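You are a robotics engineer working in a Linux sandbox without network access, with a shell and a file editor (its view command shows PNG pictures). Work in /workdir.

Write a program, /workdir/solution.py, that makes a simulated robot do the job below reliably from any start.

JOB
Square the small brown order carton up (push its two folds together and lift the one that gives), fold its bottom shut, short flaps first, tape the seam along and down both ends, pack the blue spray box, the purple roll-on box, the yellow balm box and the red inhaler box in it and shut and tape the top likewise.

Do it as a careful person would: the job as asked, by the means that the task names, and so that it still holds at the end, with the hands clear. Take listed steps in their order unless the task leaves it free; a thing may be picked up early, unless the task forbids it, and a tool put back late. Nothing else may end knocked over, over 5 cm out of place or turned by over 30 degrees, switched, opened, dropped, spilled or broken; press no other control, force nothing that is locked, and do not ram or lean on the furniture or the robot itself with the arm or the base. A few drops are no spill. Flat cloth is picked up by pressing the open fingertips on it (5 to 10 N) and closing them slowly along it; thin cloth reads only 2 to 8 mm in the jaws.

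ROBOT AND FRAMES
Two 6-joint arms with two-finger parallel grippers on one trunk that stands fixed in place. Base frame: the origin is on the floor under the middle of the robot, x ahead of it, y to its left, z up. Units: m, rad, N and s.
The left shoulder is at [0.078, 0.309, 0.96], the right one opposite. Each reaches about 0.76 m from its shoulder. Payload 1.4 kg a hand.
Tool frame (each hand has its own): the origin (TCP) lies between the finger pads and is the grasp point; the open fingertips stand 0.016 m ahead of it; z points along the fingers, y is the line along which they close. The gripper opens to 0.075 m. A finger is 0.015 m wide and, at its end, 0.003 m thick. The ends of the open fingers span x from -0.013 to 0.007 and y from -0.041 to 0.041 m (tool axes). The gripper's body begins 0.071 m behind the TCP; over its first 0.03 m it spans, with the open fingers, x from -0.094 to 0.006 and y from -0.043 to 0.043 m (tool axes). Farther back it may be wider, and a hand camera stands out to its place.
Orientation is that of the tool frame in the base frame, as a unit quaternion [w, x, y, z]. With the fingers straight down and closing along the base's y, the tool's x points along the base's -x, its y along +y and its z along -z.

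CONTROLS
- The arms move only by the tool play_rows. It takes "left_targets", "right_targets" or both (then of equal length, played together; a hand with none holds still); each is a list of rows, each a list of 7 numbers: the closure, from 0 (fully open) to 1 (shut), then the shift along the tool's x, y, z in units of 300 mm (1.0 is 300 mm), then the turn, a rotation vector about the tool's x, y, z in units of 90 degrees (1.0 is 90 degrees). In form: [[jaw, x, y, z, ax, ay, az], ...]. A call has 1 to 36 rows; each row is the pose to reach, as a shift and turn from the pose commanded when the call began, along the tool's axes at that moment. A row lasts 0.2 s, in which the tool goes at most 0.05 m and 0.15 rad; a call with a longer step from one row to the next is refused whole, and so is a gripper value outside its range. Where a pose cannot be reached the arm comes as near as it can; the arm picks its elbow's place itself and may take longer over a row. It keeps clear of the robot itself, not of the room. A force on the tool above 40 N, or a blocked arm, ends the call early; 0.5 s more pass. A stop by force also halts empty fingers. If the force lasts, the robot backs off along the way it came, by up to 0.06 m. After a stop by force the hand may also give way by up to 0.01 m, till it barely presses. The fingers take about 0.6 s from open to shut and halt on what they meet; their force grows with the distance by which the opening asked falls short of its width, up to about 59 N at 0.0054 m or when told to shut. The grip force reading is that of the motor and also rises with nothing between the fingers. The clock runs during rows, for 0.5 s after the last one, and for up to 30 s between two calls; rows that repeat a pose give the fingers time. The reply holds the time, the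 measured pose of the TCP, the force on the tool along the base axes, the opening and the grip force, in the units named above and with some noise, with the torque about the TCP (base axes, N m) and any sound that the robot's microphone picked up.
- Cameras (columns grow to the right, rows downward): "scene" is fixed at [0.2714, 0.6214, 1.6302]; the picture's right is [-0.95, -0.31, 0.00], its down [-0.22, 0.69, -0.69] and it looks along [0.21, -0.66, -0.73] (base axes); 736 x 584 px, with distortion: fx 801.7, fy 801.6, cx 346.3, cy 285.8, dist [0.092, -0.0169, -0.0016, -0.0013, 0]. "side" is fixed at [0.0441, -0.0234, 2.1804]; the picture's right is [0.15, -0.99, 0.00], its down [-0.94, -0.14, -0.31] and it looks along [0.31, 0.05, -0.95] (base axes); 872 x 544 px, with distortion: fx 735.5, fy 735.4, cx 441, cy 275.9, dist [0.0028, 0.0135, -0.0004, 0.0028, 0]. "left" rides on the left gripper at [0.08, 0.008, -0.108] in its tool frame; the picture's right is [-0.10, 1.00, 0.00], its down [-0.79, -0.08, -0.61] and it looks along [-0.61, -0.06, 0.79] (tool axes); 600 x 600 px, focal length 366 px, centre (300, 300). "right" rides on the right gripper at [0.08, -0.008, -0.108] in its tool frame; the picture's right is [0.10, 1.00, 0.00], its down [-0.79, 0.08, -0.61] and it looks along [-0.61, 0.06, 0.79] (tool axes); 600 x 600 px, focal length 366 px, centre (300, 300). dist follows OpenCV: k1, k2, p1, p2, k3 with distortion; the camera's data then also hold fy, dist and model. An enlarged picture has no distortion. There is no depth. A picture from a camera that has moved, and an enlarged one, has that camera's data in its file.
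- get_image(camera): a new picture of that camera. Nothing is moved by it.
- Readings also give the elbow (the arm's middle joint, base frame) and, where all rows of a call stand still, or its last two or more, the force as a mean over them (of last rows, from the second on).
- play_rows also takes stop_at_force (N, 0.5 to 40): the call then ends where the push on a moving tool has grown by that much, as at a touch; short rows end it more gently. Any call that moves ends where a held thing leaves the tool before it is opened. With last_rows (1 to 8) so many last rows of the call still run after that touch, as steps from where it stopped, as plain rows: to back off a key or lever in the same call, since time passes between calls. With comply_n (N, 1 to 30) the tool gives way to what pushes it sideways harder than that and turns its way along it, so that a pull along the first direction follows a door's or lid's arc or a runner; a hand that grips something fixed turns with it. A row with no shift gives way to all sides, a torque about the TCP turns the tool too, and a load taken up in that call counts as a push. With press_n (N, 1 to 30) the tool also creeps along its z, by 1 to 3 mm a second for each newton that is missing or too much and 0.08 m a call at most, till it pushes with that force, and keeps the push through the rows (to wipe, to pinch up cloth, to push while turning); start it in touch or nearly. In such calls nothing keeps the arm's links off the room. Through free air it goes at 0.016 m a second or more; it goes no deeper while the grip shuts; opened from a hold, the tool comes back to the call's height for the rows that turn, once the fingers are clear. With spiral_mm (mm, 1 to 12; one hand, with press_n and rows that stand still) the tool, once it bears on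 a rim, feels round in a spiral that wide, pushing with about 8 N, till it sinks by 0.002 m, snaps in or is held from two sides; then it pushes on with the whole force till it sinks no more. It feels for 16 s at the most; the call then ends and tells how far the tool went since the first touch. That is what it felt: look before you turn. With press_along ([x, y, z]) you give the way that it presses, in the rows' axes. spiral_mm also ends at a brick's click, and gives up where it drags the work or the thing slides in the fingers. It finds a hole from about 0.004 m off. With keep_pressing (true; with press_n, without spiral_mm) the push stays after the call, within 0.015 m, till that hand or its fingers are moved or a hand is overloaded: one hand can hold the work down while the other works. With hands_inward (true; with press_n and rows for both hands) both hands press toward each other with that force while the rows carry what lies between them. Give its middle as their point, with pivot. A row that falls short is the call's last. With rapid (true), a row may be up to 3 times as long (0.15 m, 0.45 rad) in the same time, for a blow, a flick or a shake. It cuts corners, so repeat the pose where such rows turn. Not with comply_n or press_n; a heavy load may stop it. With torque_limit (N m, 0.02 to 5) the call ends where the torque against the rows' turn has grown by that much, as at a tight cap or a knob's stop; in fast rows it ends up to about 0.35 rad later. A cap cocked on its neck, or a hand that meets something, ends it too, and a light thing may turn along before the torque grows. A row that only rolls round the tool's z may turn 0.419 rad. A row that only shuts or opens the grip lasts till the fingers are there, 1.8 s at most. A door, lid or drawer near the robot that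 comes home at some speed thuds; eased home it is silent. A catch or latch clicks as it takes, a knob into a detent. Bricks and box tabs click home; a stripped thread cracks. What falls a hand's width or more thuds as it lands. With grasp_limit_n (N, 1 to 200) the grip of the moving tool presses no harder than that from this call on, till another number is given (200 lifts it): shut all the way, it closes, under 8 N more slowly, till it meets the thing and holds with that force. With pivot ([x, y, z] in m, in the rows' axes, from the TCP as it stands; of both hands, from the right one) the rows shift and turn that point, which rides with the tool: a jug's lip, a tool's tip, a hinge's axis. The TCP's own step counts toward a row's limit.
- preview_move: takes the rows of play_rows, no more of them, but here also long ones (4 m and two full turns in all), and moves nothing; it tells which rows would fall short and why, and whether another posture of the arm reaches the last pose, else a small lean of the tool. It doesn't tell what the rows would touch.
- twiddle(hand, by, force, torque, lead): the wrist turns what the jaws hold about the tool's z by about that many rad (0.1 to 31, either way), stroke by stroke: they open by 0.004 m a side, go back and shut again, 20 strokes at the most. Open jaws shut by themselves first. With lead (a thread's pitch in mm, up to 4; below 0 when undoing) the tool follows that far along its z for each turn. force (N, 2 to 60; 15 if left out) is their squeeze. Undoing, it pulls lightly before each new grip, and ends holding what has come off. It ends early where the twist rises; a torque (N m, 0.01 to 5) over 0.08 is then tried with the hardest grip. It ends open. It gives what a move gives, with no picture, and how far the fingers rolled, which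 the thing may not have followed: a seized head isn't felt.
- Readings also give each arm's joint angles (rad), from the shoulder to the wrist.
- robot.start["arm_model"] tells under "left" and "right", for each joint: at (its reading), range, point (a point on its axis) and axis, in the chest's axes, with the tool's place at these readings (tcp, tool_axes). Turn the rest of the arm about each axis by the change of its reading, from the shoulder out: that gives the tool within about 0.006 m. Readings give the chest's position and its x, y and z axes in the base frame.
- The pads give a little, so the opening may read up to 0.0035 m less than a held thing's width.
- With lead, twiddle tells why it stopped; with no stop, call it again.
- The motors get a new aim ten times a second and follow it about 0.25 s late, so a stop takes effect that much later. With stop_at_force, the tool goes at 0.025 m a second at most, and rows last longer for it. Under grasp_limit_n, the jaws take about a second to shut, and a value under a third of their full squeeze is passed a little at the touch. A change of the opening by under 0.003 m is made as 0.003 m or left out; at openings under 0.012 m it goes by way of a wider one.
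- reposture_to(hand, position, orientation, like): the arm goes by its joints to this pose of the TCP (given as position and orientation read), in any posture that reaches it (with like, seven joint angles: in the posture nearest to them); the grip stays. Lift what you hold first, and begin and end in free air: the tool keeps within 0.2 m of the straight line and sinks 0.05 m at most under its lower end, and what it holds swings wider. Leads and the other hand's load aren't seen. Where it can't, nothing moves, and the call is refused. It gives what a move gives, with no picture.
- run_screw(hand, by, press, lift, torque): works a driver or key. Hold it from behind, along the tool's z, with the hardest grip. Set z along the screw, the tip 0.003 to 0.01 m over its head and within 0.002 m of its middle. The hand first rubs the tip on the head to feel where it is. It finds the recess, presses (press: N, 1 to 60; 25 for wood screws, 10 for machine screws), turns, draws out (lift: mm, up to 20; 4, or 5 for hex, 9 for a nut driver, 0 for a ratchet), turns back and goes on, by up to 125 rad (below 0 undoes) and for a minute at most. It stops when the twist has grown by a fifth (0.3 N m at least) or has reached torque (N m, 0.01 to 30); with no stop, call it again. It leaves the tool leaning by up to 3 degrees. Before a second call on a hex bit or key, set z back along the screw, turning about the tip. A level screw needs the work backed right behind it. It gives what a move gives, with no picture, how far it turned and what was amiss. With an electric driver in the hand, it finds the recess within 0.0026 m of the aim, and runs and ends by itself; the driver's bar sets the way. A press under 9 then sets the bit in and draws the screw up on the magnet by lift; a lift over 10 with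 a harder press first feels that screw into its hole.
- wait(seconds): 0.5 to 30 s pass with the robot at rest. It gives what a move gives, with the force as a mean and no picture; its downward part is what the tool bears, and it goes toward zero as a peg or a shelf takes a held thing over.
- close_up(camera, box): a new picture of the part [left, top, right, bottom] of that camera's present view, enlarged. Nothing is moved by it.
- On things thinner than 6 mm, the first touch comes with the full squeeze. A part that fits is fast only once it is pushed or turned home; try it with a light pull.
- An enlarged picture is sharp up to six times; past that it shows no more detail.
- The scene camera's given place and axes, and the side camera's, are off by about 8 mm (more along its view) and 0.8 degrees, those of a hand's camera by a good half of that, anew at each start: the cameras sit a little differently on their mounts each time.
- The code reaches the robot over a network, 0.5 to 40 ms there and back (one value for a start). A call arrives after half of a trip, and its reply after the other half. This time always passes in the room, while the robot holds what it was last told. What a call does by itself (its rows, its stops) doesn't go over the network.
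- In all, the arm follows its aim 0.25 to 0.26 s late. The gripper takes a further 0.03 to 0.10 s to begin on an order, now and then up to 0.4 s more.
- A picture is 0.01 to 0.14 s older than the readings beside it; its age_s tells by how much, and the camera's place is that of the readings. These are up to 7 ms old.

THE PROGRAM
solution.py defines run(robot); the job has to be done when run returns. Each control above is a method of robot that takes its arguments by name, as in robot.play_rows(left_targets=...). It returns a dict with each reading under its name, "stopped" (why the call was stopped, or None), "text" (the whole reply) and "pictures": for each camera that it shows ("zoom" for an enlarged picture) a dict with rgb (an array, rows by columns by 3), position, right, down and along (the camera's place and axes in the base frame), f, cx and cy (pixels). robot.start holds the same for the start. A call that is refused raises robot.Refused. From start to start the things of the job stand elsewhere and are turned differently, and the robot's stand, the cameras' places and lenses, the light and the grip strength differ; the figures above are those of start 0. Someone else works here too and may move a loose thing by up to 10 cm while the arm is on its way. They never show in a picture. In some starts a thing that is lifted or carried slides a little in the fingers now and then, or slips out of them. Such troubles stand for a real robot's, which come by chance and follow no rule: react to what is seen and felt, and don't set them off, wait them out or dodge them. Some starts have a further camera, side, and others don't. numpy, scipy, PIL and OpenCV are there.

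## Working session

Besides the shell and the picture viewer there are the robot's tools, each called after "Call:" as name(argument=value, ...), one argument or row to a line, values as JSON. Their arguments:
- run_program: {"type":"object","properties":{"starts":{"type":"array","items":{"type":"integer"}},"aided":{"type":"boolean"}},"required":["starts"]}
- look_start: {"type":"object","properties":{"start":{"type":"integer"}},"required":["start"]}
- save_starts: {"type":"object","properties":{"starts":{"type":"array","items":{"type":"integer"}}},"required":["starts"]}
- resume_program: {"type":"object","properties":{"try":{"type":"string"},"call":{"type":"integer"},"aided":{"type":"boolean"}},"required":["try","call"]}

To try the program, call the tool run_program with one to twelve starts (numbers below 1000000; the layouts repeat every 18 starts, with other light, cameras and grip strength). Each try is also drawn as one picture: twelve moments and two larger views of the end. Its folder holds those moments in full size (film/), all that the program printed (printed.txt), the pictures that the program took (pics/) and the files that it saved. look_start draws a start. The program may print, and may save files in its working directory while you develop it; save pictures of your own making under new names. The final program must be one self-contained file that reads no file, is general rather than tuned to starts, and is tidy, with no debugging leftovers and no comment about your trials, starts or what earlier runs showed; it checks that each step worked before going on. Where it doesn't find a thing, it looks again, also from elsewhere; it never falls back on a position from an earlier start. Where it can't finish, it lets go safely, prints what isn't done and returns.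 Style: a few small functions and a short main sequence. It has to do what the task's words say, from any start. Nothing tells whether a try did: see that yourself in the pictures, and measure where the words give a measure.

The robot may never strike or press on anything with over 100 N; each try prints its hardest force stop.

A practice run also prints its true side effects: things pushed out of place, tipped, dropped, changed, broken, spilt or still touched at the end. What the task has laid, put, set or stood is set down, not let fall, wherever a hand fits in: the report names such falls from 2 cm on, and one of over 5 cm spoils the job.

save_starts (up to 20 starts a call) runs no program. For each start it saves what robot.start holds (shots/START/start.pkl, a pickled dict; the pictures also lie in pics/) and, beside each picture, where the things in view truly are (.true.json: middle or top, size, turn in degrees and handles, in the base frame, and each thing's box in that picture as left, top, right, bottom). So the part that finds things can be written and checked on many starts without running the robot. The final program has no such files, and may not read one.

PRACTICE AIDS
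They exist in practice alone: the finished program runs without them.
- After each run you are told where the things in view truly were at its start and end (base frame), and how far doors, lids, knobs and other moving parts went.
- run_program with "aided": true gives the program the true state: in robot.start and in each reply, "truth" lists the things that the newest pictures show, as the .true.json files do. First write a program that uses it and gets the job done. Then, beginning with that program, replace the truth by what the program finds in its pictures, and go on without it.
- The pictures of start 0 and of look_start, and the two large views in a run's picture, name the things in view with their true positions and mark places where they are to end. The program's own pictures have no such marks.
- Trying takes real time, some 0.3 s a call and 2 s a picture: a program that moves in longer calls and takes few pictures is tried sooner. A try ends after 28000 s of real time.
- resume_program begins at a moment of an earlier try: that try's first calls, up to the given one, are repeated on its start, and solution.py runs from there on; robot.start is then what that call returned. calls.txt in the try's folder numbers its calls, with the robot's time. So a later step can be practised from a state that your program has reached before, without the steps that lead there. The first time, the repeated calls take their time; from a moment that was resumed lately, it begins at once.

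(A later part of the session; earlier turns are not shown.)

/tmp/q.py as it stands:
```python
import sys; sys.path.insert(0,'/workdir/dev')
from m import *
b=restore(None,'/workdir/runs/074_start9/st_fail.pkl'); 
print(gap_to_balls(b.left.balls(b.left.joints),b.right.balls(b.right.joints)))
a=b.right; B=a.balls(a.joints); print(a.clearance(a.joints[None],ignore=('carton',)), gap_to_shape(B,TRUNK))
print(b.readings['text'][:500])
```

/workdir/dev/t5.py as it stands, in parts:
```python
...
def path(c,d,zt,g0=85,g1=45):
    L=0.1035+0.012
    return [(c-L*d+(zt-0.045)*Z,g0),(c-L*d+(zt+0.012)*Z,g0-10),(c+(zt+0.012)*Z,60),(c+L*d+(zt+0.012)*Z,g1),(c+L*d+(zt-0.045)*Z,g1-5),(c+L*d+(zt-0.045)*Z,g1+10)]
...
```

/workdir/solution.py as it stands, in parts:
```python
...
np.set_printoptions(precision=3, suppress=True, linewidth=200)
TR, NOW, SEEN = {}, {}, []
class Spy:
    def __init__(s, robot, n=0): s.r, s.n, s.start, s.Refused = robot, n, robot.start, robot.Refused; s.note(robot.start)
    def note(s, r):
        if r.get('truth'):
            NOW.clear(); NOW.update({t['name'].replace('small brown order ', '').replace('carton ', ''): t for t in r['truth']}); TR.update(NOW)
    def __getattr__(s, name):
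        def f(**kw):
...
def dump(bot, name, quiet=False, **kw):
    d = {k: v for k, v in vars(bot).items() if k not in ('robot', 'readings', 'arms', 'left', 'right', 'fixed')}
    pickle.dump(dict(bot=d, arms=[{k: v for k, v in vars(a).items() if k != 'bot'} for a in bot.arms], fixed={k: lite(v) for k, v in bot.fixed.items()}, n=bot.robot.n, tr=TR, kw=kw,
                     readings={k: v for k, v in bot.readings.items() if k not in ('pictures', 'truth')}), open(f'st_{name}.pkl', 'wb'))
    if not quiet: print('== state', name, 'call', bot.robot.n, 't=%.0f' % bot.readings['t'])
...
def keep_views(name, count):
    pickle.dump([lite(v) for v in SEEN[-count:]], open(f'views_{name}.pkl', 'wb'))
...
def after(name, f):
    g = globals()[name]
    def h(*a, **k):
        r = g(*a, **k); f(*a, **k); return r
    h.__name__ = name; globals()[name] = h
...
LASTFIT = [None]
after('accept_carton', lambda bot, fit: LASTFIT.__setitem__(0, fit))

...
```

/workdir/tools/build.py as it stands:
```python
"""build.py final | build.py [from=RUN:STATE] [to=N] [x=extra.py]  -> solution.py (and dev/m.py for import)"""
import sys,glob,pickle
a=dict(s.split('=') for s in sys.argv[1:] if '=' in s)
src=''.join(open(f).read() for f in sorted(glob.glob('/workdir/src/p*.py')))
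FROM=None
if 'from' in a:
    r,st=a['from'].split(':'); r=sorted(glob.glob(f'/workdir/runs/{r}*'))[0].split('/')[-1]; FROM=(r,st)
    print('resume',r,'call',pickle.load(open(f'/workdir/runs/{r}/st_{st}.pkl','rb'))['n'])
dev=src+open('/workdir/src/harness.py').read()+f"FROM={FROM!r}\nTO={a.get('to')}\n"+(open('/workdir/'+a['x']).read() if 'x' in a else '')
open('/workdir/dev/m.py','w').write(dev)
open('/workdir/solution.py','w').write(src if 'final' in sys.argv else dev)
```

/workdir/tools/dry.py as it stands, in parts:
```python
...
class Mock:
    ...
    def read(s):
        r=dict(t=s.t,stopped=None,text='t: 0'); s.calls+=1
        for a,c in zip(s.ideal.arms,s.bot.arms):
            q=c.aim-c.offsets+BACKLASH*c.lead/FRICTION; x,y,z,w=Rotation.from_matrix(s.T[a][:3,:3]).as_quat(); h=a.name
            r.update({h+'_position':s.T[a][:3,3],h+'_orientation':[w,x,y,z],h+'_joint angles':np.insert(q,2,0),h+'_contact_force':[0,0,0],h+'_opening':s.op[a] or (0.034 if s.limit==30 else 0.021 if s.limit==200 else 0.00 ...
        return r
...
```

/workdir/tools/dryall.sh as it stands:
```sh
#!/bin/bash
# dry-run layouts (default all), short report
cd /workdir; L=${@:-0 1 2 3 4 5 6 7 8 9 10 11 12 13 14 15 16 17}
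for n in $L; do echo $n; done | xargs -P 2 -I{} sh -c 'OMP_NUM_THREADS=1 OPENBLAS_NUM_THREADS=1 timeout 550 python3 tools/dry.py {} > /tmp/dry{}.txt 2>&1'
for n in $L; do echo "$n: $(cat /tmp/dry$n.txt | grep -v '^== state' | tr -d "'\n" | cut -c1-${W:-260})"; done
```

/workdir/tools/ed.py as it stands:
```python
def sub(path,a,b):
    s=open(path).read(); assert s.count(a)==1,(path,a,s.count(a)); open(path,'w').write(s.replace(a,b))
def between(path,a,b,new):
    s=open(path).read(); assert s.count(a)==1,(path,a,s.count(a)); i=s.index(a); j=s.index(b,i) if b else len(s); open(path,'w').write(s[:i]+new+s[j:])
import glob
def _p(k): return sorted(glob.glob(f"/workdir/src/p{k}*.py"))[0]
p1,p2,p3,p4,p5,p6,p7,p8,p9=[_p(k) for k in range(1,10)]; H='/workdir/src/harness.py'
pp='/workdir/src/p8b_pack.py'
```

```bash
cd /workdir && python3 - <<'E'
import sys; sys.path.insert(0,'tools')
from ed import *
sub(H,"TR, NOW, SEEN = {}, {}, []","""TR, NOW, SEEN = {}, {}, []
import builtins
QUIET = False
def print(*a, **k):
    if not QUIET: return builtins.print(*a, **k)
    with open('log.txt', 'a') as f: builtins.print(*a, **k, file=f)
    if str(a[0]).startswith(('Trouble', 'FAILED', '!!')): builtins.print(' '.join(map(str, a))[:150])""")
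sub(H,"after('accept_carton', lambda bot, fit: LASTFIT.__setitem__(0, fit))","""def _acc(bot, fit):
    LASTFIT[0] = fit
    if fit.quality < 0.64 and not os.environ.get('OMP_NUM_THREADS'): keep_views('q%d' % bot.robot.n, len(fit.views)); dump(bot, 'q%d' % bot.robot.n, quiet=True, x=fit.x, q=fit.quality)
after('accept_carton', _acc)""")
sub(H," and not os.environ.get('OMP_NUM_THREADS')","")
E
echo "QUIET = True" > x/q.py; python3 tools/build.py x=x/q.py && tail -3 solution.py && cat src/p3*.py
```

```text
FROM=None
TO=None
QUIET = True
# ---------------------------------------------------------------------------- seeing

# hue, half width of hue, least and most saturation, least brightness
COLOURS = {'brown': (32, 11, 0.24, 0.68, 0.12), 'orange': (31, 10, 0.53, 2, 0.2),
           'green': (140, 45, 0.13, 0.5, 0.1), 'white': (0, 200, -1, 0.17, 0.55),
           'blue': (217, 18, 0.3, 2, 0.15), 'purple': (272, 22, 0.25, 2, 0.12),
           'yellow': (53, 9, 0.42, 2, 0.2), 'red': (3, 13, 0.42, 2, 0.15), 'dark': (0, 200, -1, 0.2, -1)}


def ramp(value, low, high):
    return np.clip((value - low) / (high - low), 0, 1)


class View:
    """A picture, the true place of its camera and the balls of the arms that hide things in it."""

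    def __init__(self, picture, camera=None, tint=1):
        axes = np.column_stack([picture['right'], picture['down'], picture['along']])
        self.place = self.stated = pose(picture['position'], Rotation.from_matrix(axes).as_matrix())
        self.focus = np.array([picture['f'], picture.get('fy', picture['f'])])
        self.centre = np.array([picture['cx'], picture['cy']]) - 0.5
        self.distortion = picture.get('dist', np.zeros(5))
        self.rgb = cv2.GaussianBlur((picture['rgb'] / tint).astype(np.float32), (0, 0), 0.7)
        self.camera, self.masks = camera, {}

    def project(self, points, place=None):
        """Pixels of points; those that the camera cannot see land far outside the picture."""
        local = at(inverse(self.place if place is None else place), points)
        x, y = np.moveaxis(local[..., :2] / np.maximum(local[..., 2:], 1e-3), -1, 0)
        r = x * x + y * y
        k1, k2, p1, p2, k3 = self.distortion
        gain = np.where(r < 1.5, 1 + r * (k1 + r * (k2 + r * k3)), 10)
        return np.stack([x * gain + 2 * p1 * x * y + p2 * (r + 2 * x * x),
                         y * gain + 2 * p2 * x * y + p1 * (r + 2 * y * y)], -1) * self.focus + self.centre

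    def shows(self, points, border=5):
        pixels, (rows, columns) = self.project(points), self.rgb.shape[:2]
        last_row = 0.72 * rows if self.camera in CAMERAS[:2] else rows
        inside = ((pixels > border) & (pixels < np.array([columns, last_row]) - border)).all(-1)
        local = at(inverse(self.place), points)
        distance = np.linalg.norm(local, axis=-1, keepdims=True)
        centres, radii = self.blockers[:, :3], self.blockers[:, 3]
        along = local / distance @ centres.T
        hidden = ((centres ** 2).sum(1) - along ** 2 < radii ** 2) & (along > 0.05) & (along < distance)
        return inside & (local[..., 2] > 0.03) & ~hidden.any(-1)

    def mask(self, *colours):
        """How much each pixel has one of the colours, from 0 to 1."""
        if colours not in self.masks:
            hue, saturation, value = cv2.split(cv2.cvtColor(self.rgb / 255, cv2.COLOR_RGB2HSV))
            self.masks[colours] = np.max([
                ramp(np.abs(wrap(hue - middle)), width + 2, width - 2) * ramp(value, dim - 0.03, dim + 0.03)
                * ramp(saturation, low - 0.03, low + 0.03) * ramp(saturation, high + 0.03, high - 0.03)
                * (value < 0.3 if name == 'dark' else 1)
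                for name in colours for middle, width, low, high, dim in [COLOURS[name]]], 0).astype(np.float32)
        return self.masks[colours]

    def sample(self, image, pixels):
        grid = pixels.reshape(len(pixels), -1, 2).astype(np.float32)
        found = cv2.remap(image, grid[..., 0], grid[..., 1], cv2.INTER_LINEAR, borderMode=cv2.BORDER_REPLICATE)
        return found.reshape(pixels.shape[:-1] + image.shape[2:])

    def share(self, points, *colours):
        """The mean of a mask over those points that are in view, and how many they are."""
        points = points[self.shows(points)]
        return (self.sample(self.mask(*colours), self.project(points)).mean() if len(points) else 0), len(points)


def edge_points(halves, spacing):
    """Points along the edges of blocks: the block, the place in it and the edge's axis."""
    found = []
    for k, half in enumerate(halves):
        for axis, signs in itertools.product(range(3), itertools.product((-1, 1), repeat=2)):
            count = int(2 * half[axis] / spacing)
            if count > 1:
                points = np.tile(np.insert(signs, axis, 0) * half, (count, 1))
                points[:, axis] = np.linspace(-1, 1, count) * (half[axis] - spacing * 0.7)
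                found.append(np.c_[np.full(count, k), points, np.full(count, axis)])
    found = np.concatenate(found)
    return found[:, 0].astype(int), found[:, 1:4], found[:, 4].astype(int)


def on_blocks(shape, block, local):
    return shape[0][block, :3, 3] + np.einsum('nij,nj->ni', shape[0][block, :3, :3], local)


def first_hit(shape, origin, rays):
    """Where each ray first meets the shape, in lengths of the ray; infinite where it misses."""
    start = within(shape, origin)
    along = within(shape, origin + rays) - start + 1e-12
    a, b = (-shape[1] - start) / along, (shape[1] - start) / along
    near, far = np.minimum(a, b).max(-1), np.maximum(a, b).min(-1)
    return np.where((near < far) & (far > 0), near, np.inf).min(-1)


def outline(shape, view, place, others=None, spacing=0.006):
    """Points on a shape's silhouette: block, place in it, pixel and outward normal in the picture."""
    block, local, axis = edge_points(shape[1], spacing)
    points, eye = on_blocks(shape, block, local), place[:3, 3]
    keep = view.shows(at(view.place @ inverse(place), points))
    block, local, axis, points = block[keep], local[keep], axis[keep], points[keep]
    rays = points - eye
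    normals = np.cross(shape[0][block, :3, axis], rays)
    normals /= np.linalg.norm(normals, axis=1, keepdims=True) + 1e-12
    normals *= np.sign(((points - shape[0][block, :3, 3]) * normals).sum(1, keepdims=True))
    pixel = np.linalg.norm(rays, axis=1, keepdims=True) / view.focus[0]
    keep = np.isinf(first_hit(shape, eye, rays + 0.0002 * normals))
    keep &= np.isinf(first_hit(shape, eye, rays + 3 * pixel * normals))
    if others is not None:
        keep &= first_hit(others, eye, rays) > 1
    outward = normals[keep] @ place[:3, :2]
    outward /= np.linalg.norm(outward, axis=1, keepdims=True) + 1e-12
    return block[keep], local[keep], view.project(points[keep], place), outward


def seek_edges(view, pixels, outward, reach, colours, close):
    """How far out from each pixel the colours end, to a fraction of a pixel; NaN where they do not.

    If the pixels are close to the edge already, the place where the table begins counts too.
    """
    if not len(pixels):
        return np.zeros(0)
    span = np.arange(-reach - 4, reach + 4.1, 0.5)
    grid = pixels[:, None] + span[:, None] * outward[:, None]
    inner, rows = np.arange(8, len(span) - 8), np.arange(len(pixels))
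    sums = np.cumsum([view.sample(view.mask(*colours), grid), -0.9 * close * view.sample(view.mask('green'), grid)], -1)
    drop = ((2 * sums[..., inner] - sums[..., inner - 7] - sums[..., inner + 7]) / 7).max(0)
    best = (drop * (1 - 0.4 * np.abs(span[inner]) / reach)).argmax(1)
    window = view.sample(view.rgb, grid[rows[:, None], inner[best][:, None] + np.arange(-7, 8)])
    inside, outside = window[:, :3].mean(1), window[:, -3:].mean(1)
    contrast = inside - outside - 0.8 * (inside - outside).mean(1, keepdims=True)
    blend = np.einsum('nkc,nc->nk', window - outside[:, None], contrast)
    blend /= ((inside - outside) * contrast).sum(1, keepdims=True) + 1e-6
    gripper = (outside.max(1) < 75) & (np.ptp(outside, axis=1) < 0.17 * outside.max(1) + 3)
    offset = span[inner[best]] - 3.75 + np.clip(blend, -0.1, 1.1).sum(1) / 2
    return np.where((drop[rows, best] > 0.5) & ~gripper, offset, np.nan)


class Fit:
    """Fits a model, which gives a shape for its parameters, to silhouettes in views.

    The parameters stay within about spread of guess. The calibration may change too, within its
    doubt and toward pull, and each view by its own noise. Afterwards quality is the share of the
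    silhouette that lies on an edge, and support the number of such points.
    """

    def __init__(self, bot, model, guess, spread, views, colours, reach=0.02, others=None, pull=0):
        self.bot, self.model, self.views, self.guess = bot, model, views, np.array(guess, float)
        self.spread, self.shared = np.array(spread), slice(len(guess), len(guess) + len(bot.errors))
        prior = np.zeros(self.shared.stop + 6 * len(views))
        x, prior[self.shared], self.links = prior.copy(), pull, []
        for k, view in enumerate(views):
            view.place = bot.eye(view, bot.errors)
            own = view.noise @ np.eye(6, 6 * len(views), 6 * k)
            self.links.append(block_diag(np.diag(self.spread), np.c_[view.rates @ bot.root, own]))
        for width in [reach * 0.6 ** k for k in range(12) if reach * 0.6 ** k > 0.003] + [0.002, 0.002]:
            self.match(x, width, colours, others)
            for _ in range(3):
                normal, slope = self.equations(x)
                x = x - np.linalg.solve(normal + np.eye(len(x)), slope + x - prior)
        self.x, self.places = self.unpack(x)
        self.shift, self.covariance = x[self.shared], np.linalg.inv(normal + np.eye(len(x)))
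        apart = np.delete(np.delete(normal + np.eye(len(x)), self.shared, 0), self.shared, 1)
        self.doubt = np.sqrt(np.diag(np.linalg.inv(apart)))[:len(guess)] * self.spread
        self.support = sum(self.hits)
        self.quality = self.support / max(sum(self.totals), 1)

    def teach(self):
        self.bot.learn(self.shift, self.covariance[self.shared, self.shared])

    def unpack(self, x):
        return (self.guess + self.spread * x[:len(self.guess)],
                [nudged(view.place, link[-6:] @ x) for view, link in zip(self.views, self.links)])

    def match(self, x, width, colours, others):
        parameters, places = self.unpack(x)
        shape, self.edges, self.totals = self.model(parameters), [], []
        for view, place in zip(self.views, places):
            block, local, pixels, outward = outline(shape, view, place, others)
            distance = np.linalg.norm(place[:3, 3] - shape[0][:, :3, 3].mean(0))
            reach = int(np.clip(width * view.focus[0] / distance, 3, 70))
            offset = seek_edges(view, pixels, outward, reach, colours, width < 0.005)
            ok = ~np.isnan(offset)
            self.edges.append((block[ok], local[ok], (pixels + offset[:, None] * outward)[ok], outward[ok] * 2 / reach))
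            self.totals.append(len(ok))

    def misses(self, k, shape, place):
        block, local, pixels, outward = self.edges[k]
        return ((self.views[k].project(on_blocks(shape, block, local), place) - pixels) * outward).sum(1)

    def equations(self, x):
        parameters, places = self.unpack(x)
        shape, normal, slope, self.hits = self.model(parameters), 0, 0, []
        shapes = [self.model(parameters + step) for step in 1e-5 * np.eye(len(parameters))]
        for k, (place, link) in enumerate(zip(places, self.links)):
            misses = self.misses(k, shape, place)
            changed = [self.misses(k, other, place) for other in shapes]
            changed += [self.misses(k, shape, nudged(place, step)) for step in 1e-5 * np.eye(6)]
            J = (changed - misses) / 1e-5
            weighted = J / (1 + 4 * misses ** 2)
            normal, slope = normal + link.T @ (weighted @ J.T) @ link, slope + link.T @ (weighted @ misses)
            self.hits.append(int((np.abs(misses) < 1).sum()))
        return normal, slope


class Map:
    """A grid over the workplace, on which views are laid together."""

    CELL = 0.005

    def __init__(self, middle=(0.42, -0.1), radius=(0.56, 0.85)):
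        x, y = (np.arange(m - r, m + r, self.CELL) for m, r in zip(middle, radius))
        self.points = np.stack(np.meshgrid(x, y, [0.0], indexing='ij'), -1)[:, :, 0]

    def colour(self, views, colours, heights):
        """The mean of a mask over all views and heights that see each cell; 0 where none does."""
        total = seen = 0
        for view, height in itertools.product(views, heights):
            points = self.points + (TABLE + height) * Z
            shown = view.shows(points[::2, ::2]).repeat(2, 0).repeat(2, 1)[:len(points), :points.shape[1]]
            total = total + shown * view.sample(view.mask(*colours), view.project(points))
            seen = seen + shown
        return total / (seen + 0.3)

    def cover(self, values, size, heading):
        """The mean of values over a rectangle, for each place of its middle."""
        count = int(np.hypot(*size[:2]) / 2 / self.CELL) + 1
        cells = (np.indices((2 * count + 1,) * 2).transpose(1, 2, 0) - count) * self.CELL
        beyond = np.abs(cells @ turn(Z, heading)[:2, :2]) - np.array(size[:2]) / 2
        kernel = ramp(beyond.max(-1), self.CELL / 2, -self.CELL / 2)
        return cv2.filter2D(values.astype(np.float32), -1, kernel / kernel.sum(), borderType=cv2.BORDER_CONSTANT)

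    def search(self, values, size, headings=range(-90, 90, 6)):
        """The rectangle that covers the highest values: their mean and its x, y and heading."""
        scores = np.array([self.cover(values, size, heading) for heading in headings])
        k, i, j = np.unravel_index(scores.argmax(), scores.shape)
        return scores[k, i, j], np.r_[self.points[i, j, :2], headings[k]]


def locate(views, colours, size, grid=None, headings=range(-90, 90, 6)):
    """Roughly where a block of this colour and size stands on the table."""
    grid = grid or Map()
    heights = size[2] * (np.array([0.2, 0.5, 0.9]) if size[2] > 0.02 else np.ones(1))
    values = grid.colour(views, colours, heights) - grid.colour(views, ('green',), heights)
    return grid.search(values, size, headings)
```

Call:
run_program(
  starts=[0,1,2,4,5,6,7,8,13],
  aided=true,
)

```text
start 0: the program ran to its end; ended at 123 s after 60 calls; force stops 0; side effects: none; picture: runs/108_start0/film.png
truly, at the start (base frame, m): small brown order carton middle [0.51, -0.21, 0.742], turned -100.0 degrees; blue spray box middle [0.511, 0.221, 0.781], turned 3.0 degrees; small brown order carton inside top [0.464, -0.201, 0.818], turned -100.0 degrees; purple roll-on box middle [0.575, 0.15, 0.781], turned -5.0 degrees; yellow balm box middle [0.497, 0.081, 0.781], turned 6.0 degrees; red inhaler box middle [0.504, -0.012, 0.757], turned 0.0 degrees; small brown order carton front bottom flap middle [0.42, -0.194, 0.742], turned to 0.0 degrees (shut 90.0, open 0.0); small brown order carton left bottom flap middle [0.428, -0.169, 0.748], turned to 0.0 degrees (shut 90.0, open 0.0); small brown order carton back bottom flap middle [0.393, -0.341, 0.751], turned to 0.0 degrees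 (shut 90.0, open 0.0); small brown order carton left wall middle [0.514, -0.185, 0.748], turned to 2.0 degrees (shut 90.0, open 0.0); small brown order carton back wall middle [0.483, -0.357, 0.751], turned to 178.0 degrees (shut 90.0, open 0.0); small brown order carton left top flap middle [0.601, -0.201, 0.748], turned to 0.0 degrees (shut 90.0, open 0.0); small brown order carton front top flap middle [0.6, -0.226, 0.742], turned to 0.0 degrees (shut 90.0, open 0.0); small brown order carton back top flap middle [0.573, -0.374, 0.751], turned to 0.0 degrees (shut 90.0, open 0.0)
truly, at the end (base frame, m): small brown order carton middle [0.51, -0.21, 0.742], turned -100.0 degrees; blue spray box middle [0.511, 0.221, 0.781], turned 3.0 degrees; small brown order carton inside top [0.464, -0.201, 0.818], turned -100.0 degrees; purple roll-on box middle [0.575, 0.15, 0.781], turned -5.0 degrees; yellow balm box middle [0.497, 0.081, 0.781], turned 6.0 degrees; red inhaler box middle [0.504, -0.012, 0.757], turned 0.0 degrees; small brown order carton right bottom flap middle [0.393, -0.366, 0.744], turned to -0.0 degrees (shut 90.0, open 0.0); small brown order carton back bottom flap middle [0.393, -0.341, 0.751], turned to 0.0 degrees (shut 90.0, open 0.0)
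truly, parts that move: small brown order carton front bottom flap turns from 90 (shut) to 0 (open) degrees: 0 at the start, 0 to 0 on the way, 0 at the end; small brown order carton left bottom flap turns from 90 (shut) to 0 (open) degrees: 0 at the start, 0 to 0 on the way, 0 at the end; small brown order carton back bottom flap turns from 90 (shut) to 0 (open) degrees: 0 at the start, 0 to 0 on the way, 0 at the end; small brown order carton left wall turns from 90 (shut) to 0 (open) degrees: 2 at the start, 2 to 2 on the way, 2 at the end; small brown order carton back wall turns from 90 (shut) to 0 (open) degrees: 178 at the start, 178 to 178 on the way, 178 at the end; small brown order carton left top flap turns from 90 (shut) to 0 (open) degrees: 0 at the start, 0 to 0 on the way, 0 at the end; small brown order carton front top flap turns from 90 (shut) to 0 (open) degrees: 0 at the start, 0 to 0 on the way, 0 at the end; small brown order carton back top flap turns from 90 (shut) to 0 (open) degrees: 0 at the start, 0 to 0 on the way, 0 at the end
FAILED at call 60 run:2621 _sur:2638 truth_errors:2636 print:2554 IndexError('tuple index out of range')

start 1: the program ran to its end; ended at 122 s after 58 calls; force stops 0; side effects: none; picture: runs/108_start1/film.png
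truly, at the start (base frame, m): blue spray box middle [0.573, 0.119, 0.757], turned 171.0 degrees; small brown order carton inside top [0.47, -0.229, 0.818], turned -89.0 degrees; purple roll-on box middle [0.415, 0.093, 0.757], turned 15.0 degrees; yellow balm box middle [0.475, 0.029, 0.781], turned 0.0 degrees; red inhaler box middle [0.439, -0.051, 0.757], turned 4.0 degrees; small brown order carton left bottom flap middle [0.429, -0.204, 0.748], turned to 0.0 degrees (shut 90.0, open 0.0); small brown order carton front bottom flap middle [0.426, -0.23, 0.742], turned to 0.0 degrees (shut 90.0, open 0.0); small brown order carton back bottom flap middle [0.429, -0.38, 0.751], turned to 0.0 degrees (shut 90.0, open 0.0); small brown order carton left wall middle [0.517, -0.203, 0.748], turned to 2.0 degrees (shut 90.0, open 0.0); small brown order carton right bottom flap middle [0.433, -0.405, 0.744], turned to -0.0 degrees (shut 90.0, open 0.0); small brown order carton back wall middle [0.52, -0.378, 0.751], turned to 178.0 degrees (shut 90.0, open 0.0); small brown order carton right wall middle [0.521, -0.403, 0.744], turned to 2.0 degrees (shut 90.0, open 0.0); small brown order carton left top flap middle [0.604, -0.201, 0.748], turned to 0.0 degrees (shut 90.0, open 0.0); small brown order carton front top flap middle [0.608, -0.226, 0.742], turned to 0.0 degrees (shut 90.0, open 0.0); small brown order carton back top flap middle [0.611, -0.376, 0.751], turned to 0.0 degrees (shut 90.0, open 0.0); small brown order carton right top flap middle [0.608, -0.401, 0.744], turned to -0.0 degrees (shut 90.0, open 0.0)
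truly, at the end (base frame, m): small brown order carton middle [0.517, -0.228, 0.742], turned -89.0 degrees; blue spray box middle [0.573, 0.119, 0.757], turned 171.0 degrees; small brown order carton inside top [0.47, -0.229, 0.818], turned -89.0 degrees; purple roll-on box middle [0.415, 0.093, 0.757], turned 15.0 degrees; yellow balm box middle [0.475, 0.029, 0.781], turned 0.0 degrees; red inhaler box middle [0.439, -0.051, 0.757], turned 4.0 degrees; small brown order carton right bottom flap middle [0.433, -0.405, 0.744], turned to -0.0 degrees (shut 90.0, open 0.0); small brown order carton back bottom flap middle [0.429, -0.38, 0.751], turned to 0.0 degrees (shut 90.0, open 0.0)
truly, parts that move: small brown order carton left bottom flap turns from 90 (shut) to 0 (open) degrees: 0 at the start, 0 to 0 on the way, 0 at the end; small brown order carton front bottom flap turns from 90 (shut) to 0 (open) degrees: 0 at the start, 0 to 0 on the way, 0 at the end; small brown order carton back bottom flap turns from 90 (shut) to 0 (open) degrees: 0 at the start, 0 to 0 on the way, 0 at the end; small brown order carton left wall turns from 90 (shut) to 0 (open) degrees: 2 at the start, 2 to 2 on the way, 2 at the end; small brown order carton right bottom flap turns from 90 (shut) to 0 (open) degrees: -0 at the start, -0 to -0 on the way, -0 at the end; small brown order carton back wall turns from 90 (shut) to 0 (open) degrees: 178 at the start, 178 to 178 on the way, 178 at the end; small brown order carton right wall turns from 90 (shut) to 0 (open) degrees: 2 at the start, 2 to 2 on the way, 2 at the end; small brown order carton left top flap turns from 90 (shut) to 0 (open) degrees: 0 at the start, 0 to 0 on the way, 0 at the end
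FAILED at call 58 run:2621 _sur:2638 truth_errors:2636 print:2554 IndexError('tuple index out of range')

start 2: the program ran to its end; ended at 129 s after 58 calls; force stops 0; side effects: none; picture: runs/108_start2/film.png
truly, at the start (base frame, m): small brown order carton middle [0.425, -0.182, 0.742], turned -71.0 degrees; blue spray box middle [0.386, 0.195, 0.757], turned 170.0 degrees; small brown order carton inside top [0.38, -0.197, 0.818], turned -71.0 degrees; purple roll-on box middle [0.464, -0.002, 0.757], turned -177.0 degrees; yellow balm box middle [0.469, 0.087, 0.757], turned -176.0 degrees; red inhaler box middle [0.302, 0.03, 0.757], turned 37.0 degrees; small brown order carton left bottom flap middle [0.334, -0.186, 0.748], turned to 0.0 degrees (shut 90.0, open 0.0); small brown order carton front bottom flap middle [0.338, -0.211, 0.742], turned to 0.0 degrees (shut 90.0, open 0.0); small brown order carton left wall middle [0.417, -0.158, 0.748], turned to 2.0 degrees (shut 90.0, open 0.0); small brown order carton left top flap middle [0.499, -0.13, 0.748], turned to 0.0 degrees (shut 90.0, open 0.0); small brown order carton front top flap middle [0.511, -0.152, 0.742], turned to 0.0 degrees (shut 90.0, open 0.0); small brown order carton back bottom flap middle [0.387, -0.353, 0.751], turned to 0.0 degrees (shut 90.0, open 0.0); carton leaflet middle [0.644, 0.065, 0.873], turned -90.0 degrees; small brown order carton back wall middle [0.473, -0.323, 0.751], turned to 178.0 degrees (shut 90.0, open 0.0); small brown order carton right bottom flap middle [0.399, -0.376, 0.744], turned to -0.0 degrees (shut 90.0, open 0.0); small brown order carton right wall middle [0.481, -0.347, 0.744], turned to 2.0 degrees (shut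 90.0, open 0.0)
truly, at the end (base frame, m): small brown order carton middle [0.425, -0.182, 0.742], turned -71.0 degrees; blue spray box middle [0.386, 0.195, 0.757], turned 170.0 degrees; small brown order carton inside top [0.38, -0.197, 0.818], turned -71.0 degrees; purple roll-on box middle [0.464, -0.002, 0.757], turned -177.0 degrees; yellow balm box middle [0.469, 0.087, 0.757], turned -176.0 degrees; red inhaler box middle [0.302, 0.03, 0.757], turned 37.0 degrees; red tape gun middle [0.449, -0.571, 0.769], turned 10.0 degrees; small brown order carton back bottom flap middle [0.387, -0.353, 0.751], turned to 0.0 degrees (shut 90.0, open 0.0); small brown order carton right bottom flap middle [0.399, -0.376, 0.744], turned to -0.0 degrees (shut 90.0, open 0.0)
truly, parts that move: small brown order carton left bottom flap turns from 90 (shut) to 0 (open) degrees: 0 at the start, 0 to 0 on the way, 0 at the end; small brown order carton front bottom flap turns from 90 (shut) to 0 (open) degrees: 0 at the start, 0 to 0 on the way, 0 at the end; small brown order carton left wall turns from 90 (shut) to 0 (open) degrees: 2 at the start, 2 to 2 on the way, 2 at the end; small brown order carton left top flap turns from 90 (shut) to 0 (open) degrees: 0 at the start, 0 to 0 on the way, 0 at the end; small brown order carton front top flap turns from 90 (shut) to 0 (open) degrees: 0 at the start, 0 to 0 on the way, 0 at the end; small brown order carton back bottom flap turns from 90 (shut) to 0 (open) degrees: 0 at the start, 0 to 0 on the way, 0 at the end; small brown order carton back wall turns from 90 (shut) to 0 (open) degrees: 178 at the start, 178 to 178 on the way, 178 at the end; small brown order carton right bottom flap turns from 90 (shut) to 0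 (open) degrees: -0 at the start, -0 to -0 on the way, -0 at the end
FAILED at call 58 run:2621 _sur:2638 truth_errors:2636 print:2554 IndexError('tuple index out of range')

start 4: the program ran to its end; ended at 126 s after 58 calls; force stops 0; side effects: none; picture: runs/108_start4/film.png
truly, at the start (base frame, m): small brown order carton middle [0.51, -0.115, 0.742], turned -90.0 degrees; blue spray box middle [0.475, 0.265, 0.781], turned 0.0 degrees; small brown order carton inside top [0.463, -0.115, 0.818], turned -90.0 degrees; purple roll-on box middle [0.479, 0.197, 0.781], turned 0.0 degrees; yellow balm box middle [0.541, 0.129, 0.757], turned 0.0 degrees; red inhaler box middle [0.479, 0.061, 0.781], turned 0.0 degrees; small brown order carton left bottom flap middle [0.423, -0.09, 0.748], turned to 0.0 degrees (shut 90.0, open 0.0); small brown order carton front bottom flap middle [0.419, -0.115, 0.742], turned to 0.0 degrees (shut 90.0, open 0.0); small brown order carton back bottom flap middle [0.419, -0.265, 0.751], turned to 0.0 degrees (shut 90.0, open 0.0); small brown order carton left wall middle [0.51, -0.09, 0.748], turned to 2.0 degrees (shut 90.0, open 0.0); small brown order carton back wall middle [0.51, -0.265, 0.751], turned to 178.0 degrees (shut 90.0, open 0.0); small brown order carton left top flap middle [0.597, -0.09, 0.748], turned to 0.0 degrees (shut 90.0, open 0.0); small brown order carton front top flap middle [0.601, -0.115, 0.742], turned to 0.0 degrees (shut 90.0, open 0.0)
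truly, at the end (base frame, m): small brown order carton middle [0.51, -0.115, 0.742], turned -90.0 degrees; blue spray box middle [0.475, 0.265, 0.781], turned 0.0 degrees; small brown order carton inside top [0.463, -0.115, 0.818], turned -90.0 degrees; purple roll-on box middle [0.479, 0.197, 0.781], turned 0.0 degrees; yellow balm box middle [0.541, 0.129, 0.757], turned 0.0 degrees; red inhaler box middle [0.479, 0.061, 0.781], turned 0.0 degrees
truly, parts that move: small brown order carton left bottom flap turns from 90 (shut) to 0 (open) degrees: 0 at the start, 0 to 0 on the way, 0 at the end; small brown order carton front bottom flap turns from 90 (shut) to 0 (open) degrees: 0 at the start, 0 to 0 on the way, 0 at the end; small brown order carton back bottom flap turns from 90 (shut) to 0 (open) degrees: 0 at the start, 0 to 0 on the way, 0 at the end; small brown order carton left wall turns from 90 (shut) to 0 (open) degrees: 2 at the start, 2 to 2 on the way, 2 at the end; small brown order carton back wall turns from 90 (shut) to 0 (open) degrees: 178 at the start, 178 to 178 on the way, 178 at the end; small brown order carton left top flap turns from 90 (shut) to 0 (open) degrees: 0 at the start, 0 to 0 on the way, 0 at the end; small brown order carton front top flap turns from 90 (shut) to 0 (open) degrees: 0 at the start, 0 to 0 on the way, 0 at the end; small brown order carton back top flap turns from 90 (shut) to 0 (open) degrees: 0 at the start, 0 to 0 on the way, 0 at the end
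FAILED at call 58 run:2621 _sur:2638 truth_errors:2636 print:2554 IndexError('tuple index out of range')

start 5: the program ran to its end; ended at 127 s after 58 calls; force stops 0; side effects: none; picture: runs/108_start5/film.png
truly, at the start (base frame, m): small brown order carton middle [0.41, -0.115, 0.742], turned -90.0 degrees; blue spray box middle [0.401, 0.316, 0.757], turned -85.0 degrees; small brown order carton inside top [0.363, -0.115, 0.818], turned -90.0 degrees; purple roll-on box middle [0.379, 0.197, 0.781], turned 0.0 degrees; yellow balm box middle [0.437, 0.1, 0.757], turned 107.0 degrees; red inhaler box middle [0.293, 0.035, 0.757], turned 3.0 degrees; small brown order carton left bottom flap middle [0.323, -0.09, 0.748], turned to 0.0 degrees (shut 90.0, open 0.0); small brown order carton front bottom flap middle [0.319, -0.115, 0.742], turned to 0.0 degrees (shut 90.0, open 0.0); small brown order carton left wall middle [0.41, -0.09, 0.748], turned to 2.0 degrees (shut 90.0, open 0.0); small brown order carton back bottom flap middle [0.319, -0.265, 0.751], turned to 0.0 degrees (shut 90.0, open 0.0); small brown order carton back wall middle [0.41, -0.265, 0.751], turned to 178.0 degrees (shut 90.0, open 0.0); small brown order carton right bottom flap middle [0.323, -0.29, 0.744], turned to -0.0 degrees (shut 90.0, open 0.0); small brown order carton left top flap middle [0.497, -0.09, 0.748], turned to 0.0 degrees (shut 90.0, open 0.0); small brown order carton right wall middle [0.41, -0.29, 0.744], turned to 2.0 degrees (shut 90.0, open 0.0); small brown order carton front top flap middle [0.501, -0.115, 0.742], turned to 0.0 degrees (shut 90.0, open 0.0); small brown order carton back top flap middle [0.501, -0.265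, 0.751], turned to 0.0 degrees (shut 90.0, open 0.0)
truly, at the end (base frame, m): small brown order carton middle [0.41, -0.115, 0.742], turned -90.0 degrees; blue spray box middle [0.401, 0.316, 0.757], turned -85.0 degrees; small brown order carton inside top [0.363, -0.115, 0.818], turned -90.0 degrees; purple roll-on box middle [0.379, 0.197, 0.781], turned 0.0 degrees; yellow balm box middle [0.437, 0.1, 0.757], turned 107.0 degrees; red inhaler box middle [0.293, 0.035, 0.757], turned 3.0 degrees; red tape gun middle [0.449, -0.521, 0.769], turned 10.0 degrees; small brown order carton right bottom flap middle [0.323, -0.29, 0.744], turned to -0.0 degrees (shut 90.0, open 0.0); small brown order carton back bottom flap middle [0.319, -0.265, 0.751], turned to 0.0 degrees (shut 90.0, open 0.0)
truly, parts that move: small brown order carton left bottom flap turns from 90 (shut) to 0 (open) degrees: 0 at the start, 0 to 0 on the way, 0 at the end; small brown order carton front bottom flap turns from 90 (shut) to 0 (open) degrees: 0 at the start, 0 to 0 on the way, 0 at the end; small brown order carton left wall turns from 90 (shut) to 0 (open) degrees: 2 at the start, 2 to 2 on the way, 2 at the end; small brown order carton back bottom flap turns from 90 (shut) to 0 (open) degrees: 0 at the start, 0 to 0 on the way, 0 at the end; small brown order carton back wall turns from 90 (shut) to 0 (open) degrees: 178 at the start, 178 to 178 on the way, 178 at the end; small brown order carton right bottom flap turns from 90 (shut) to 0 (open) degrees: -0 at the start, -0 to -0 on the way, -0 at the end; small brown order carton left top flap turns from 90 (shut) to 0 (open) degrees: 0 at the start, 0 to 0 on the way, 0 at the end; small brown order carton right wall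 turns from 90 (shut) to 0 (open) degrees: 2 at the start, 2 to 2 on the way, 2 at the end
FAILED at call 58 run:2621 _sur:2638 truth_errors:2636 print:2554 IndexError('tuple index out of range')

start 6: the program ran to its end; ended at 129 s after 58 calls; force stops 0; side effects: none; picture: runs/108_start6/film.png
truly, at the start (base frame, m): small brown order carton middle [0.465, -0.149, 0.742], turned -99.0 degrees; blue spray box middle [0.508, 0.298, 0.757], turned 71.0 degrees; small brown order carton inside top [0.418, -0.142, 0.818], turned -99.0 degrees; purple roll-on box middle [0.596, 0.138, 0.757], turned 95.0 degrees; yellow balm box middle [0.415, 0.117, 0.781], turned 3.0 degrees; red inhaler box middle [0.538, 0.025, 0.781], turned -164.0 degrees; small brown order carton left bottom flap middle [0.382, -0.111, 0.748], turned to 0.0 degrees (shut 90.0, open 0.0); small brown order carton front bottom flap middle [0.375, -0.135, 0.742], turned to 0.0 degrees (shut 90.0, open 0.0); small brown order carton back bottom flap middle [0.352, -0.283, 0.751], turned to 0.0 degrees (shut 90.0, open 0.0); small brown order carton left wall middle [0.469, -0.125, 0.748], turned to 2.0 degrees (shut 90.0, open 0.0); small brown order carton right bottom flap middle [0.352, -0.309, 0.744], turned to -0.0 degrees (shut 90.0, open 0.0); small brown order carton back wall middle [0.442, -0.298, 0.751], turned to 178.0 degrees (shut 90.0, open 0.0); small brown order carton right wall middle [0.438, -0.323, 0.744], turned to 2.0 degrees (shut 90.0, open 0.0); small brown order carton left top flap middle [0.555, -0.138, 0.748], turned to 0.0 degrees (shut 90.0, open 0.0); small brown order carton front top flap middle [0.555, -0.164, 0.742], turned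 to 0.0 degrees (shut 90.0, open 0.0); small brown order carton back top flap middle [0.532, -0.312, 0.751], turned to 0.0 degrees (shut 90.0, open 0.0)
truly, at the end (base frame, m): small brown order carton middle [0.465, -0.149, 0.742], turned -99.0 degrees; blue spray box middle [0.508, 0.298, 0.757], turned 71.0 degrees; small brown order carton inside top [0.418, -0.142, 0.818], turned -99.0 degrees; purple roll-on box middle [0.596, 0.138, 0.757], turned 95.0 degrees; yellow balm box middle [0.415, 0.117, 0.781], turned 3.0 degrees; red inhaler box middle [0.538, 0.025, 0.781], turned -164.0 degrees; small brown order carton back bottom flap middle [0.352, -0.283, 0.751], turned to 0.0 degrees (shut 90.0, open 0.0)
truly, parts that move: small brown order carton left bottom flap turns from 90 (shut) to 0 (open) degrees: 0 at the start, 0 to 0 on the way, 0 at the end; small brown order carton front bottom flap turns from 90 (shut) to 0 (open) degrees: 0 at the start, 0 to 0 on the way, 0 at the end; small brown order carton back bottom flap turns from 90 (shut) to 0 (open) degrees: 0 at the start, 0 to 0 on the way, 0 at the end; small brown order carton left wall turns from 90 (shut) to 0 (open) degrees: 2 at the start, 2 to 2 on the way, 2 at the end; small brown order carton right bottom flap turns from 90 (shut) to 0 (open) degrees: -0 at the start, -0 to -0 on the way, -0 at the end; small brown order carton back wall turns from 90 (shut) to 0 (open) degrees: 178 at the start, 178 to 178 on the way, 178 at the end; small brown order carton right wall turns from 90 (shut) to 0 (open) degrees: 2 at the start, 2 to 2 on the way, 2 at the end; small brown order carton left top flap turns from 90 (shut) to 0 (open) degrees: 0 at the start, 0 to 0 on the way,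 0 at the end
FAILED at call 58 run:2621 _sur:2638 truth_errors:2636 print:2554 IndexError('tuple index out of range')

start 7: the program ran to its end; ended at 130 s after 59 calls; force stops 0; side effects: none; picture: runs/108_start7/film.png
truly, at the start (base frame, m): small brown order carton middle [0.409, -0.214, 0.742], turned -117.0 degrees; blue spray box middle [0.337, 0.266, 0.757], turned -126.0 degrees; small brown order carton inside top [0.367, -0.193, 0.818], turned -117.0 degrees; purple roll-on box middle [0.43, 0.162, 0.757], turned -11.0 degrees; yellow balm box middle [0.491, 0.012, 0.757], turned -78.0 degrees; red inhaler box middle [0.409, 0.048, 0.781], turned -91.0 degrees; small brown order carton left bottom flap middle [0.342, -0.152, 0.748], turned to 0.0 degrees (shut 90.0, open 0.0); small brown order carton left wall middle [0.42, -0.192, 0.748], turned to 2.0 degrees (shut 90.0, open 0.0); small brown order carton front bottom flap middle [0.327, -0.172, 0.742], turned to 0.0 degrees (shut 90.0, open 0.0); small brown order carton back wall middle [0.34, -0.347, 0.751], turned to 178.0 degrees (shut 90.0, open 0.0); small brown order carton back bottom flap middle [0.259, -0.305, 0.751], turned to 0.0 degrees (shut 90.0, open 0.0); small brown order carton left top flap middle [0.498, -0.232, 0.748], turned to 0.0 degrees (shut 90.0, open 0.0); small brown order carton front top flap middle [0.49, -0.256, 0.742], turned to 0.0 degrees (shut 90.0, open 0.0); small brown order carton back top flap middle [0.421, -0.389, 0.751], turned to 0.0 degrees (shut 90.0, open 0.0); brown gift tray middle [0.5, 0.45, 0.755], turned -90.0 degrees; red tape gun middle [0.449, -0.571, 0.769], turned 10.0 degrees
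truly, at the end (base frame, m): small brown order carton middle [0.409, -0.214, 0.742], turned -117.0 degrees; blue spray box middle [0.337, 0.266, 0.757], turned -126.0 degrees; small brown order carton inside top [0.367, -0.193, 0.818], turned -117.0 degrees; purple roll-on box middle [0.43, 0.162, 0.757], turned -11.0 degrees; yellow balm box middle [0.491, 0.012, 0.757], turned -78.0 degrees; red inhaler box middle [0.409, 0.048, 0.781], turned -91.0 degrees; small brown order carton back bottom flap middle [0.259, -0.305, 0.751], turned to 0.0 degrees (shut 90.0, open 0.0); small brown order carton back wall middle [0.34, -0.347, 0.751], turned to 178.0 degrees (shut 90.0, open 0.0); small brown order carton right top flap middle [0.406, -0.41, 0.744], turned to -0.0 degrees (shut 90.0, open 0.0); red tape gun middle [0.449, -0.571, 0.769], turned 10.0 degrees; small brown order carton back top flap middle [0.421, -0.389, 0.751], turned to 0.0 degrees (shut 90.0, open 0.0)
truly, parts that move: small brown order carton left bottom flap turns from 90 (shut) to 0 (open) degrees: 0 at the start, 0 to 0 on the way, 0 at the end; small brown order carton left wall turns from 90 (shut) to 0 (open) degrees: 2 at the start, 2 to 2 on the way, 2 at the end; small brown order carton front bottom flap turns from 90 (shut) to 0 (open) degrees: 0 at the start, 0 to 0 on the way, 0 at the end; small brown order carton back wall turns from 90 (shut) to 0 (open) degrees: 178 at the start, 178 to 178 on the way, 178 at the end; small brown order carton back bottom flap turns from 90 (shut) to 0 (open) degrees: 0 at the start, 0 to 0 on the way, 0 at the end; small brown order carton left top flap turns from 90 (shut) to 0 (open) degrees: 0 at the start, 0 to 0 on the way, 0 at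 the end; small brown order carton front top flap turns from 90 (shut) to 0 (open) degrees: 0 at the start, 0 to 0 on the way, 0 at the end; small brown order carton back top flap turns from 90 (shut) to 0 (open) degrees: 0 at the start, 0 to 0 on the way, 0 at the end
FAILED at call 59 run:2621 _sur:2638 truth_errors:2636 print:2554 IndexError('tuple index out of range')

start 8: the program ran to its end; ended at 131 s after 60 calls; force stops 0; side effects: none; picture: runs/108_start8/film.png
truly, at the start (base frame, m): small brown order carton middle [0.291, -0.22, 0.742], turned -118.0 degrees; blue spray box middle [0.626, 0.125, 0.757], turned -161.0 degrees; small brown order carton inside top [0.249, -0.198, 0.818], turned -118.0 degrees; purple roll-on box middle [0.493, 0.074, 0.757], turned 119.0 degrees; yellow balm box middle [0.438, -0.086, 0.757], turned 140.0 degrees; red inhaler box middle [0.578, -0.117, 0.757], turned 53.0 degrees; small brown order carton left wall middle [0.303, -0.198, 0.748], turned to 2.0 degrees (shut 90.0, open 0.0); small brown order carton left top flap middle [0.38, -0.239, 0.748], turned to 0.0 degrees (shut 90.0, open 0.0); small brown order carton front top flap middle [0.371, -0.263, 0.742], turned to 0.0 degrees (shut 90.0, open 0.0); small brown order carton left bottom flap middle [0.225, -0.157, 0.748], turned to 0.0 degrees (shut 90.0, open 0.0); small brown order carton front bottom flap middle [0.21, -0.177, 0.742], turned to 0.0 degrees (shut 90.0, open 0.0); small brown order carton back wall middle [0.22, -0.352, 0.751], turned to 178.0 degrees (shut 90.0, open 0.0); small brown order carton back top flap middle [0.301, -0.395, 0.751], turned to 0.0 degrees (shut 90.0, open 0.0); small brown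 order carton back bottom flap middle [0.14, -0.309, 0.751], turned to 0.0 degrees (shut 90.0, open 0.0); carton leaflet middle [0.678, -0.233, 0.873], turned -135.0 degrees; red tape gun middle [0.09, -0.545, 0.769], turned -35.0 degrees
truly, at the end (base frame, m): small brown order carton middle [0.291, -0.22, 0.742], turned -118.0 degrees; blue spray box middle [0.626, 0.125, 0.757], turned -161.0 degrees; small brown order carton inside top [0.249, -0.198, 0.818], turned -118.0 degrees; purple roll-on box middle [0.493, 0.074, 0.757], turned 119.0 degrees; yellow balm box middle [0.438, -0.086, 0.757], turned 140.0 degrees; red inhaler box middle [0.578, -0.117, 0.757], turned 53.0 degrees; red tape gun middle [0.09, -0.545, 0.769], turned -35.0 degrees; small brown order carton back top flap middle [0.301, -0.395, 0.751], turned to 0.0 degrees (shut 90.0, open 0.0); small brown order carton back wall middle [0.22, -0.352, 0.751], turned to 178.0 degrees (shut 90.0, open 0.0); small brown order carton back bottom flap middle [0.14, -0.309, 0.751], turned to 0.0 degrees (shut 90.0, open 0.0)
truly, parts that move: small brown order carton left wall turns from 90 (shut) to 0 (open) degrees: 2 at the start, 2 to 2 on the way, 2 at the end; small brown order carton left top flap turns from 90 (shut) to 0 (open) degrees: 0 at the start, 0 to 0 on the way, 0 at the end; small brown order carton front top flap turns from 90 (shut) to 0 (open) degrees: 0 at the start, 0 to 0 on the way, 0 at the end; small brown order carton left bottom flap turns from 90 (shut) to 0 (open) degrees: 0 at the start, 0 to 0 on the way, 0 at the end; small brown order carton front bottom flap turns from 90 (shut) to 0 (open) degrees: 0 at the start, 0 to 0 on the way, 0 at the end; small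 brown order carton back wall turns from 90 (shut) to 0 (open) degrees: 178 at the start, 178 to 178 on the way, 178 at the end; small brown order carton back top flap turns from 90 (shut) to 0 (open) degrees: 0 at the start, 0 to 0 on the way, 0 at the end; small brown order carton back bottom flap turns from 90 (shut) to 0 (open) degrees: 0 at the start, 0 to 0 on the way, 0 at the end
FAILED at call 60 run:2621 _sur:2638 truth_errors:2636 print:2554 IndexError('tuple index out of range')

start 13: the program ran to its end; ended at 119 s after 57 calls; force stops 0; side effects: none; picture: runs/108_start13/film.png
truly, at the start (base frame, m): small brown order carton middle [0.476, -0.276, 0.742], turned -102.0 degrees; blue spray box middle [0.47, 0.125, 0.781], turned -7.0 degrees; small brown order carton inside top [0.43, -0.266, 0.818], turned -102.0 degrees; purple roll-on box middle [0.536, 0.041, 0.757], turned 177.0 degrees; yellow balm box middle [0.475, -0.021, 0.781], turned 0.0 degrees; red inhaler box middle [0.509, -0.097, 0.757], turned -5.0 degrees; small brown order carton left bottom flap middle [0.395, -0.234, 0.748], turned to 0.0 degrees (shut 90.0, open 0.0); small brown order carton front bottom flap middle [0.386, -0.257, 0.742], turned to 0.0 degrees (shut 90.0, open 0.0); small brown order carton left wall middle [0.481, -0.251, 0.748], turned to 2.0 degrees (shut 90.0, open 0.0); small brown order carton back bottom flap middle [0.356, -0.404, 0.751], turned to 0.0 degrees (shut 90.0, open 0.0); small brown order carton right bottom flap middle [0.354, -0.43, 0.744], turned to -0.0 degrees (shut 90.0, open 0.0); small brown order carton back wall middle [0.445, -0.423, 0.751], turned to 178.0 degrees (shut 90.0, open 0.0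); small brown order carton right wall middle [0.44, -0.448, 0.744], turned to 2.0 degrees (shut 90.0, open 0.0); small brown order carton left top flap middle [0.566, -0.269, 0.748], turned to 0.0 degrees (shut 90.0, open 0.0); small brown order carton front top flap middle [0.565, -0.295, 0.742], turned to 0.0 degrees (shut 90.0, open 0.0); small brown order carton back top flap middle [0.535, -0.441, 0.751], turned to 0.0 degrees (shut 90.0, open 0.0)
truly, at the end (base frame, m): small brown order carton middle [0.476, -0.276, 0.742], turned -102.0 degrees; blue spray box middle [0.47, 0.125, 0.781], turned -7.0 degrees; small brown order carton inside top [0.43, -0.266, 0.818], turned -102.0 degrees; purple roll-on box middle [0.536, 0.041, 0.757], turned 177.0 degrees; yellow balm box middle [0.475, -0.021, 0.781], turned 0.0 degrees; red inhaler box middle [0.509, -0.097, 0.757], turned -5.0 degrees; small brown order carton right bottom flap middle [0.354, -0.43, 0.744], turned to -0.0 degrees (shut 90.0, open 0.0); small brown order carton back bottom flap middle [0.356, -0.404, 0.751], turned to 0.0 degrees (shut 90.0, open 0.0); small brown order carton right wall middle [0.44, -0.448, 0.744], turned to 2.0 degrees (shut 90.0, open 0.0); small brown order carton back wall middle [0.445, -0.423, 0.751], turned to 178.0 degrees (shut 90.0, open 0.0)
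truly, parts that move: small brown order carton left bottom flap turns from 90 (shut) to 0 (open) degrees: 0 at the start, 0 to 0 on the way, 0 at the end; small brown order carton front bottom flap turns from 90 (shut) to 0 (open) degrees: 0 at the start, 0 to 0 on the way, 0 at the end; small brown order carton left wall turns from 90 (shut) to 0 (open) degrees: 2 at the start, 2 to 2 on the way, 2 at the end; small brown order carton back bottom flap turns from 90 (shut) to 0 (open) degrees: 0 at the start, 0 to 0 on the way, 0 at the end; small brown order carton right bottom flap turns from 90 (shut) to 0 (open) degrees: -0 at the start, -0 to -0 on the way, -0 at the end; small brown order carton back wall turns from 90 (shut) to 0 (open) degrees: 178 at the start, 178 to 178 on the way, 178 at the end; small brown order carton right wall turns from 90 (shut) to 0 (open) degrees: 2 at the start, 2 to 2 on the way, 2 at the end; small brown order carton left top flap turns from 90 (shut) to 0 (open) degrees: 0 at the start, 0 to 0 on the way, 0 at the end
FAILED at call 57 run:2621 _sur:2638 truth_errors:2636 print:2554 IndexError('tuple index out of range')
```

```bash
cd /workdir && python3 - <<'E'
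import sys; sys.path.insert(0,'tools')
from ed import *
sub(H,"if str(a[0]).startswith(","if a and str(a[0]).startswith(")
E
python3 tools/build.py x=x/q.py && cd /tmp && python3 - <<'E'
import sys; sys.path.insert(0,'/workdir/dev')
import m
m.print(); m.print('a',1,end=''); m.print('Trouble:','x'); print(open('log.txt').read())
E
cd /workdir; W=300 tools/dryall.sh 3; tail -3 /tmp/mock/3/log.txt; ls /tmp/mock/3 | head -3
```

```text
Trouble: x

a 1Trouble: x

3: 
== 11 put the tape gun back: call 898 t=1547 real 0 cpu 0

t=1557 calls=645 hands/play:1376=-2 trunkL/slip_off^:2061=3
log.txt
my_tape0_left.jpg
my_tape0_right.jpg
```

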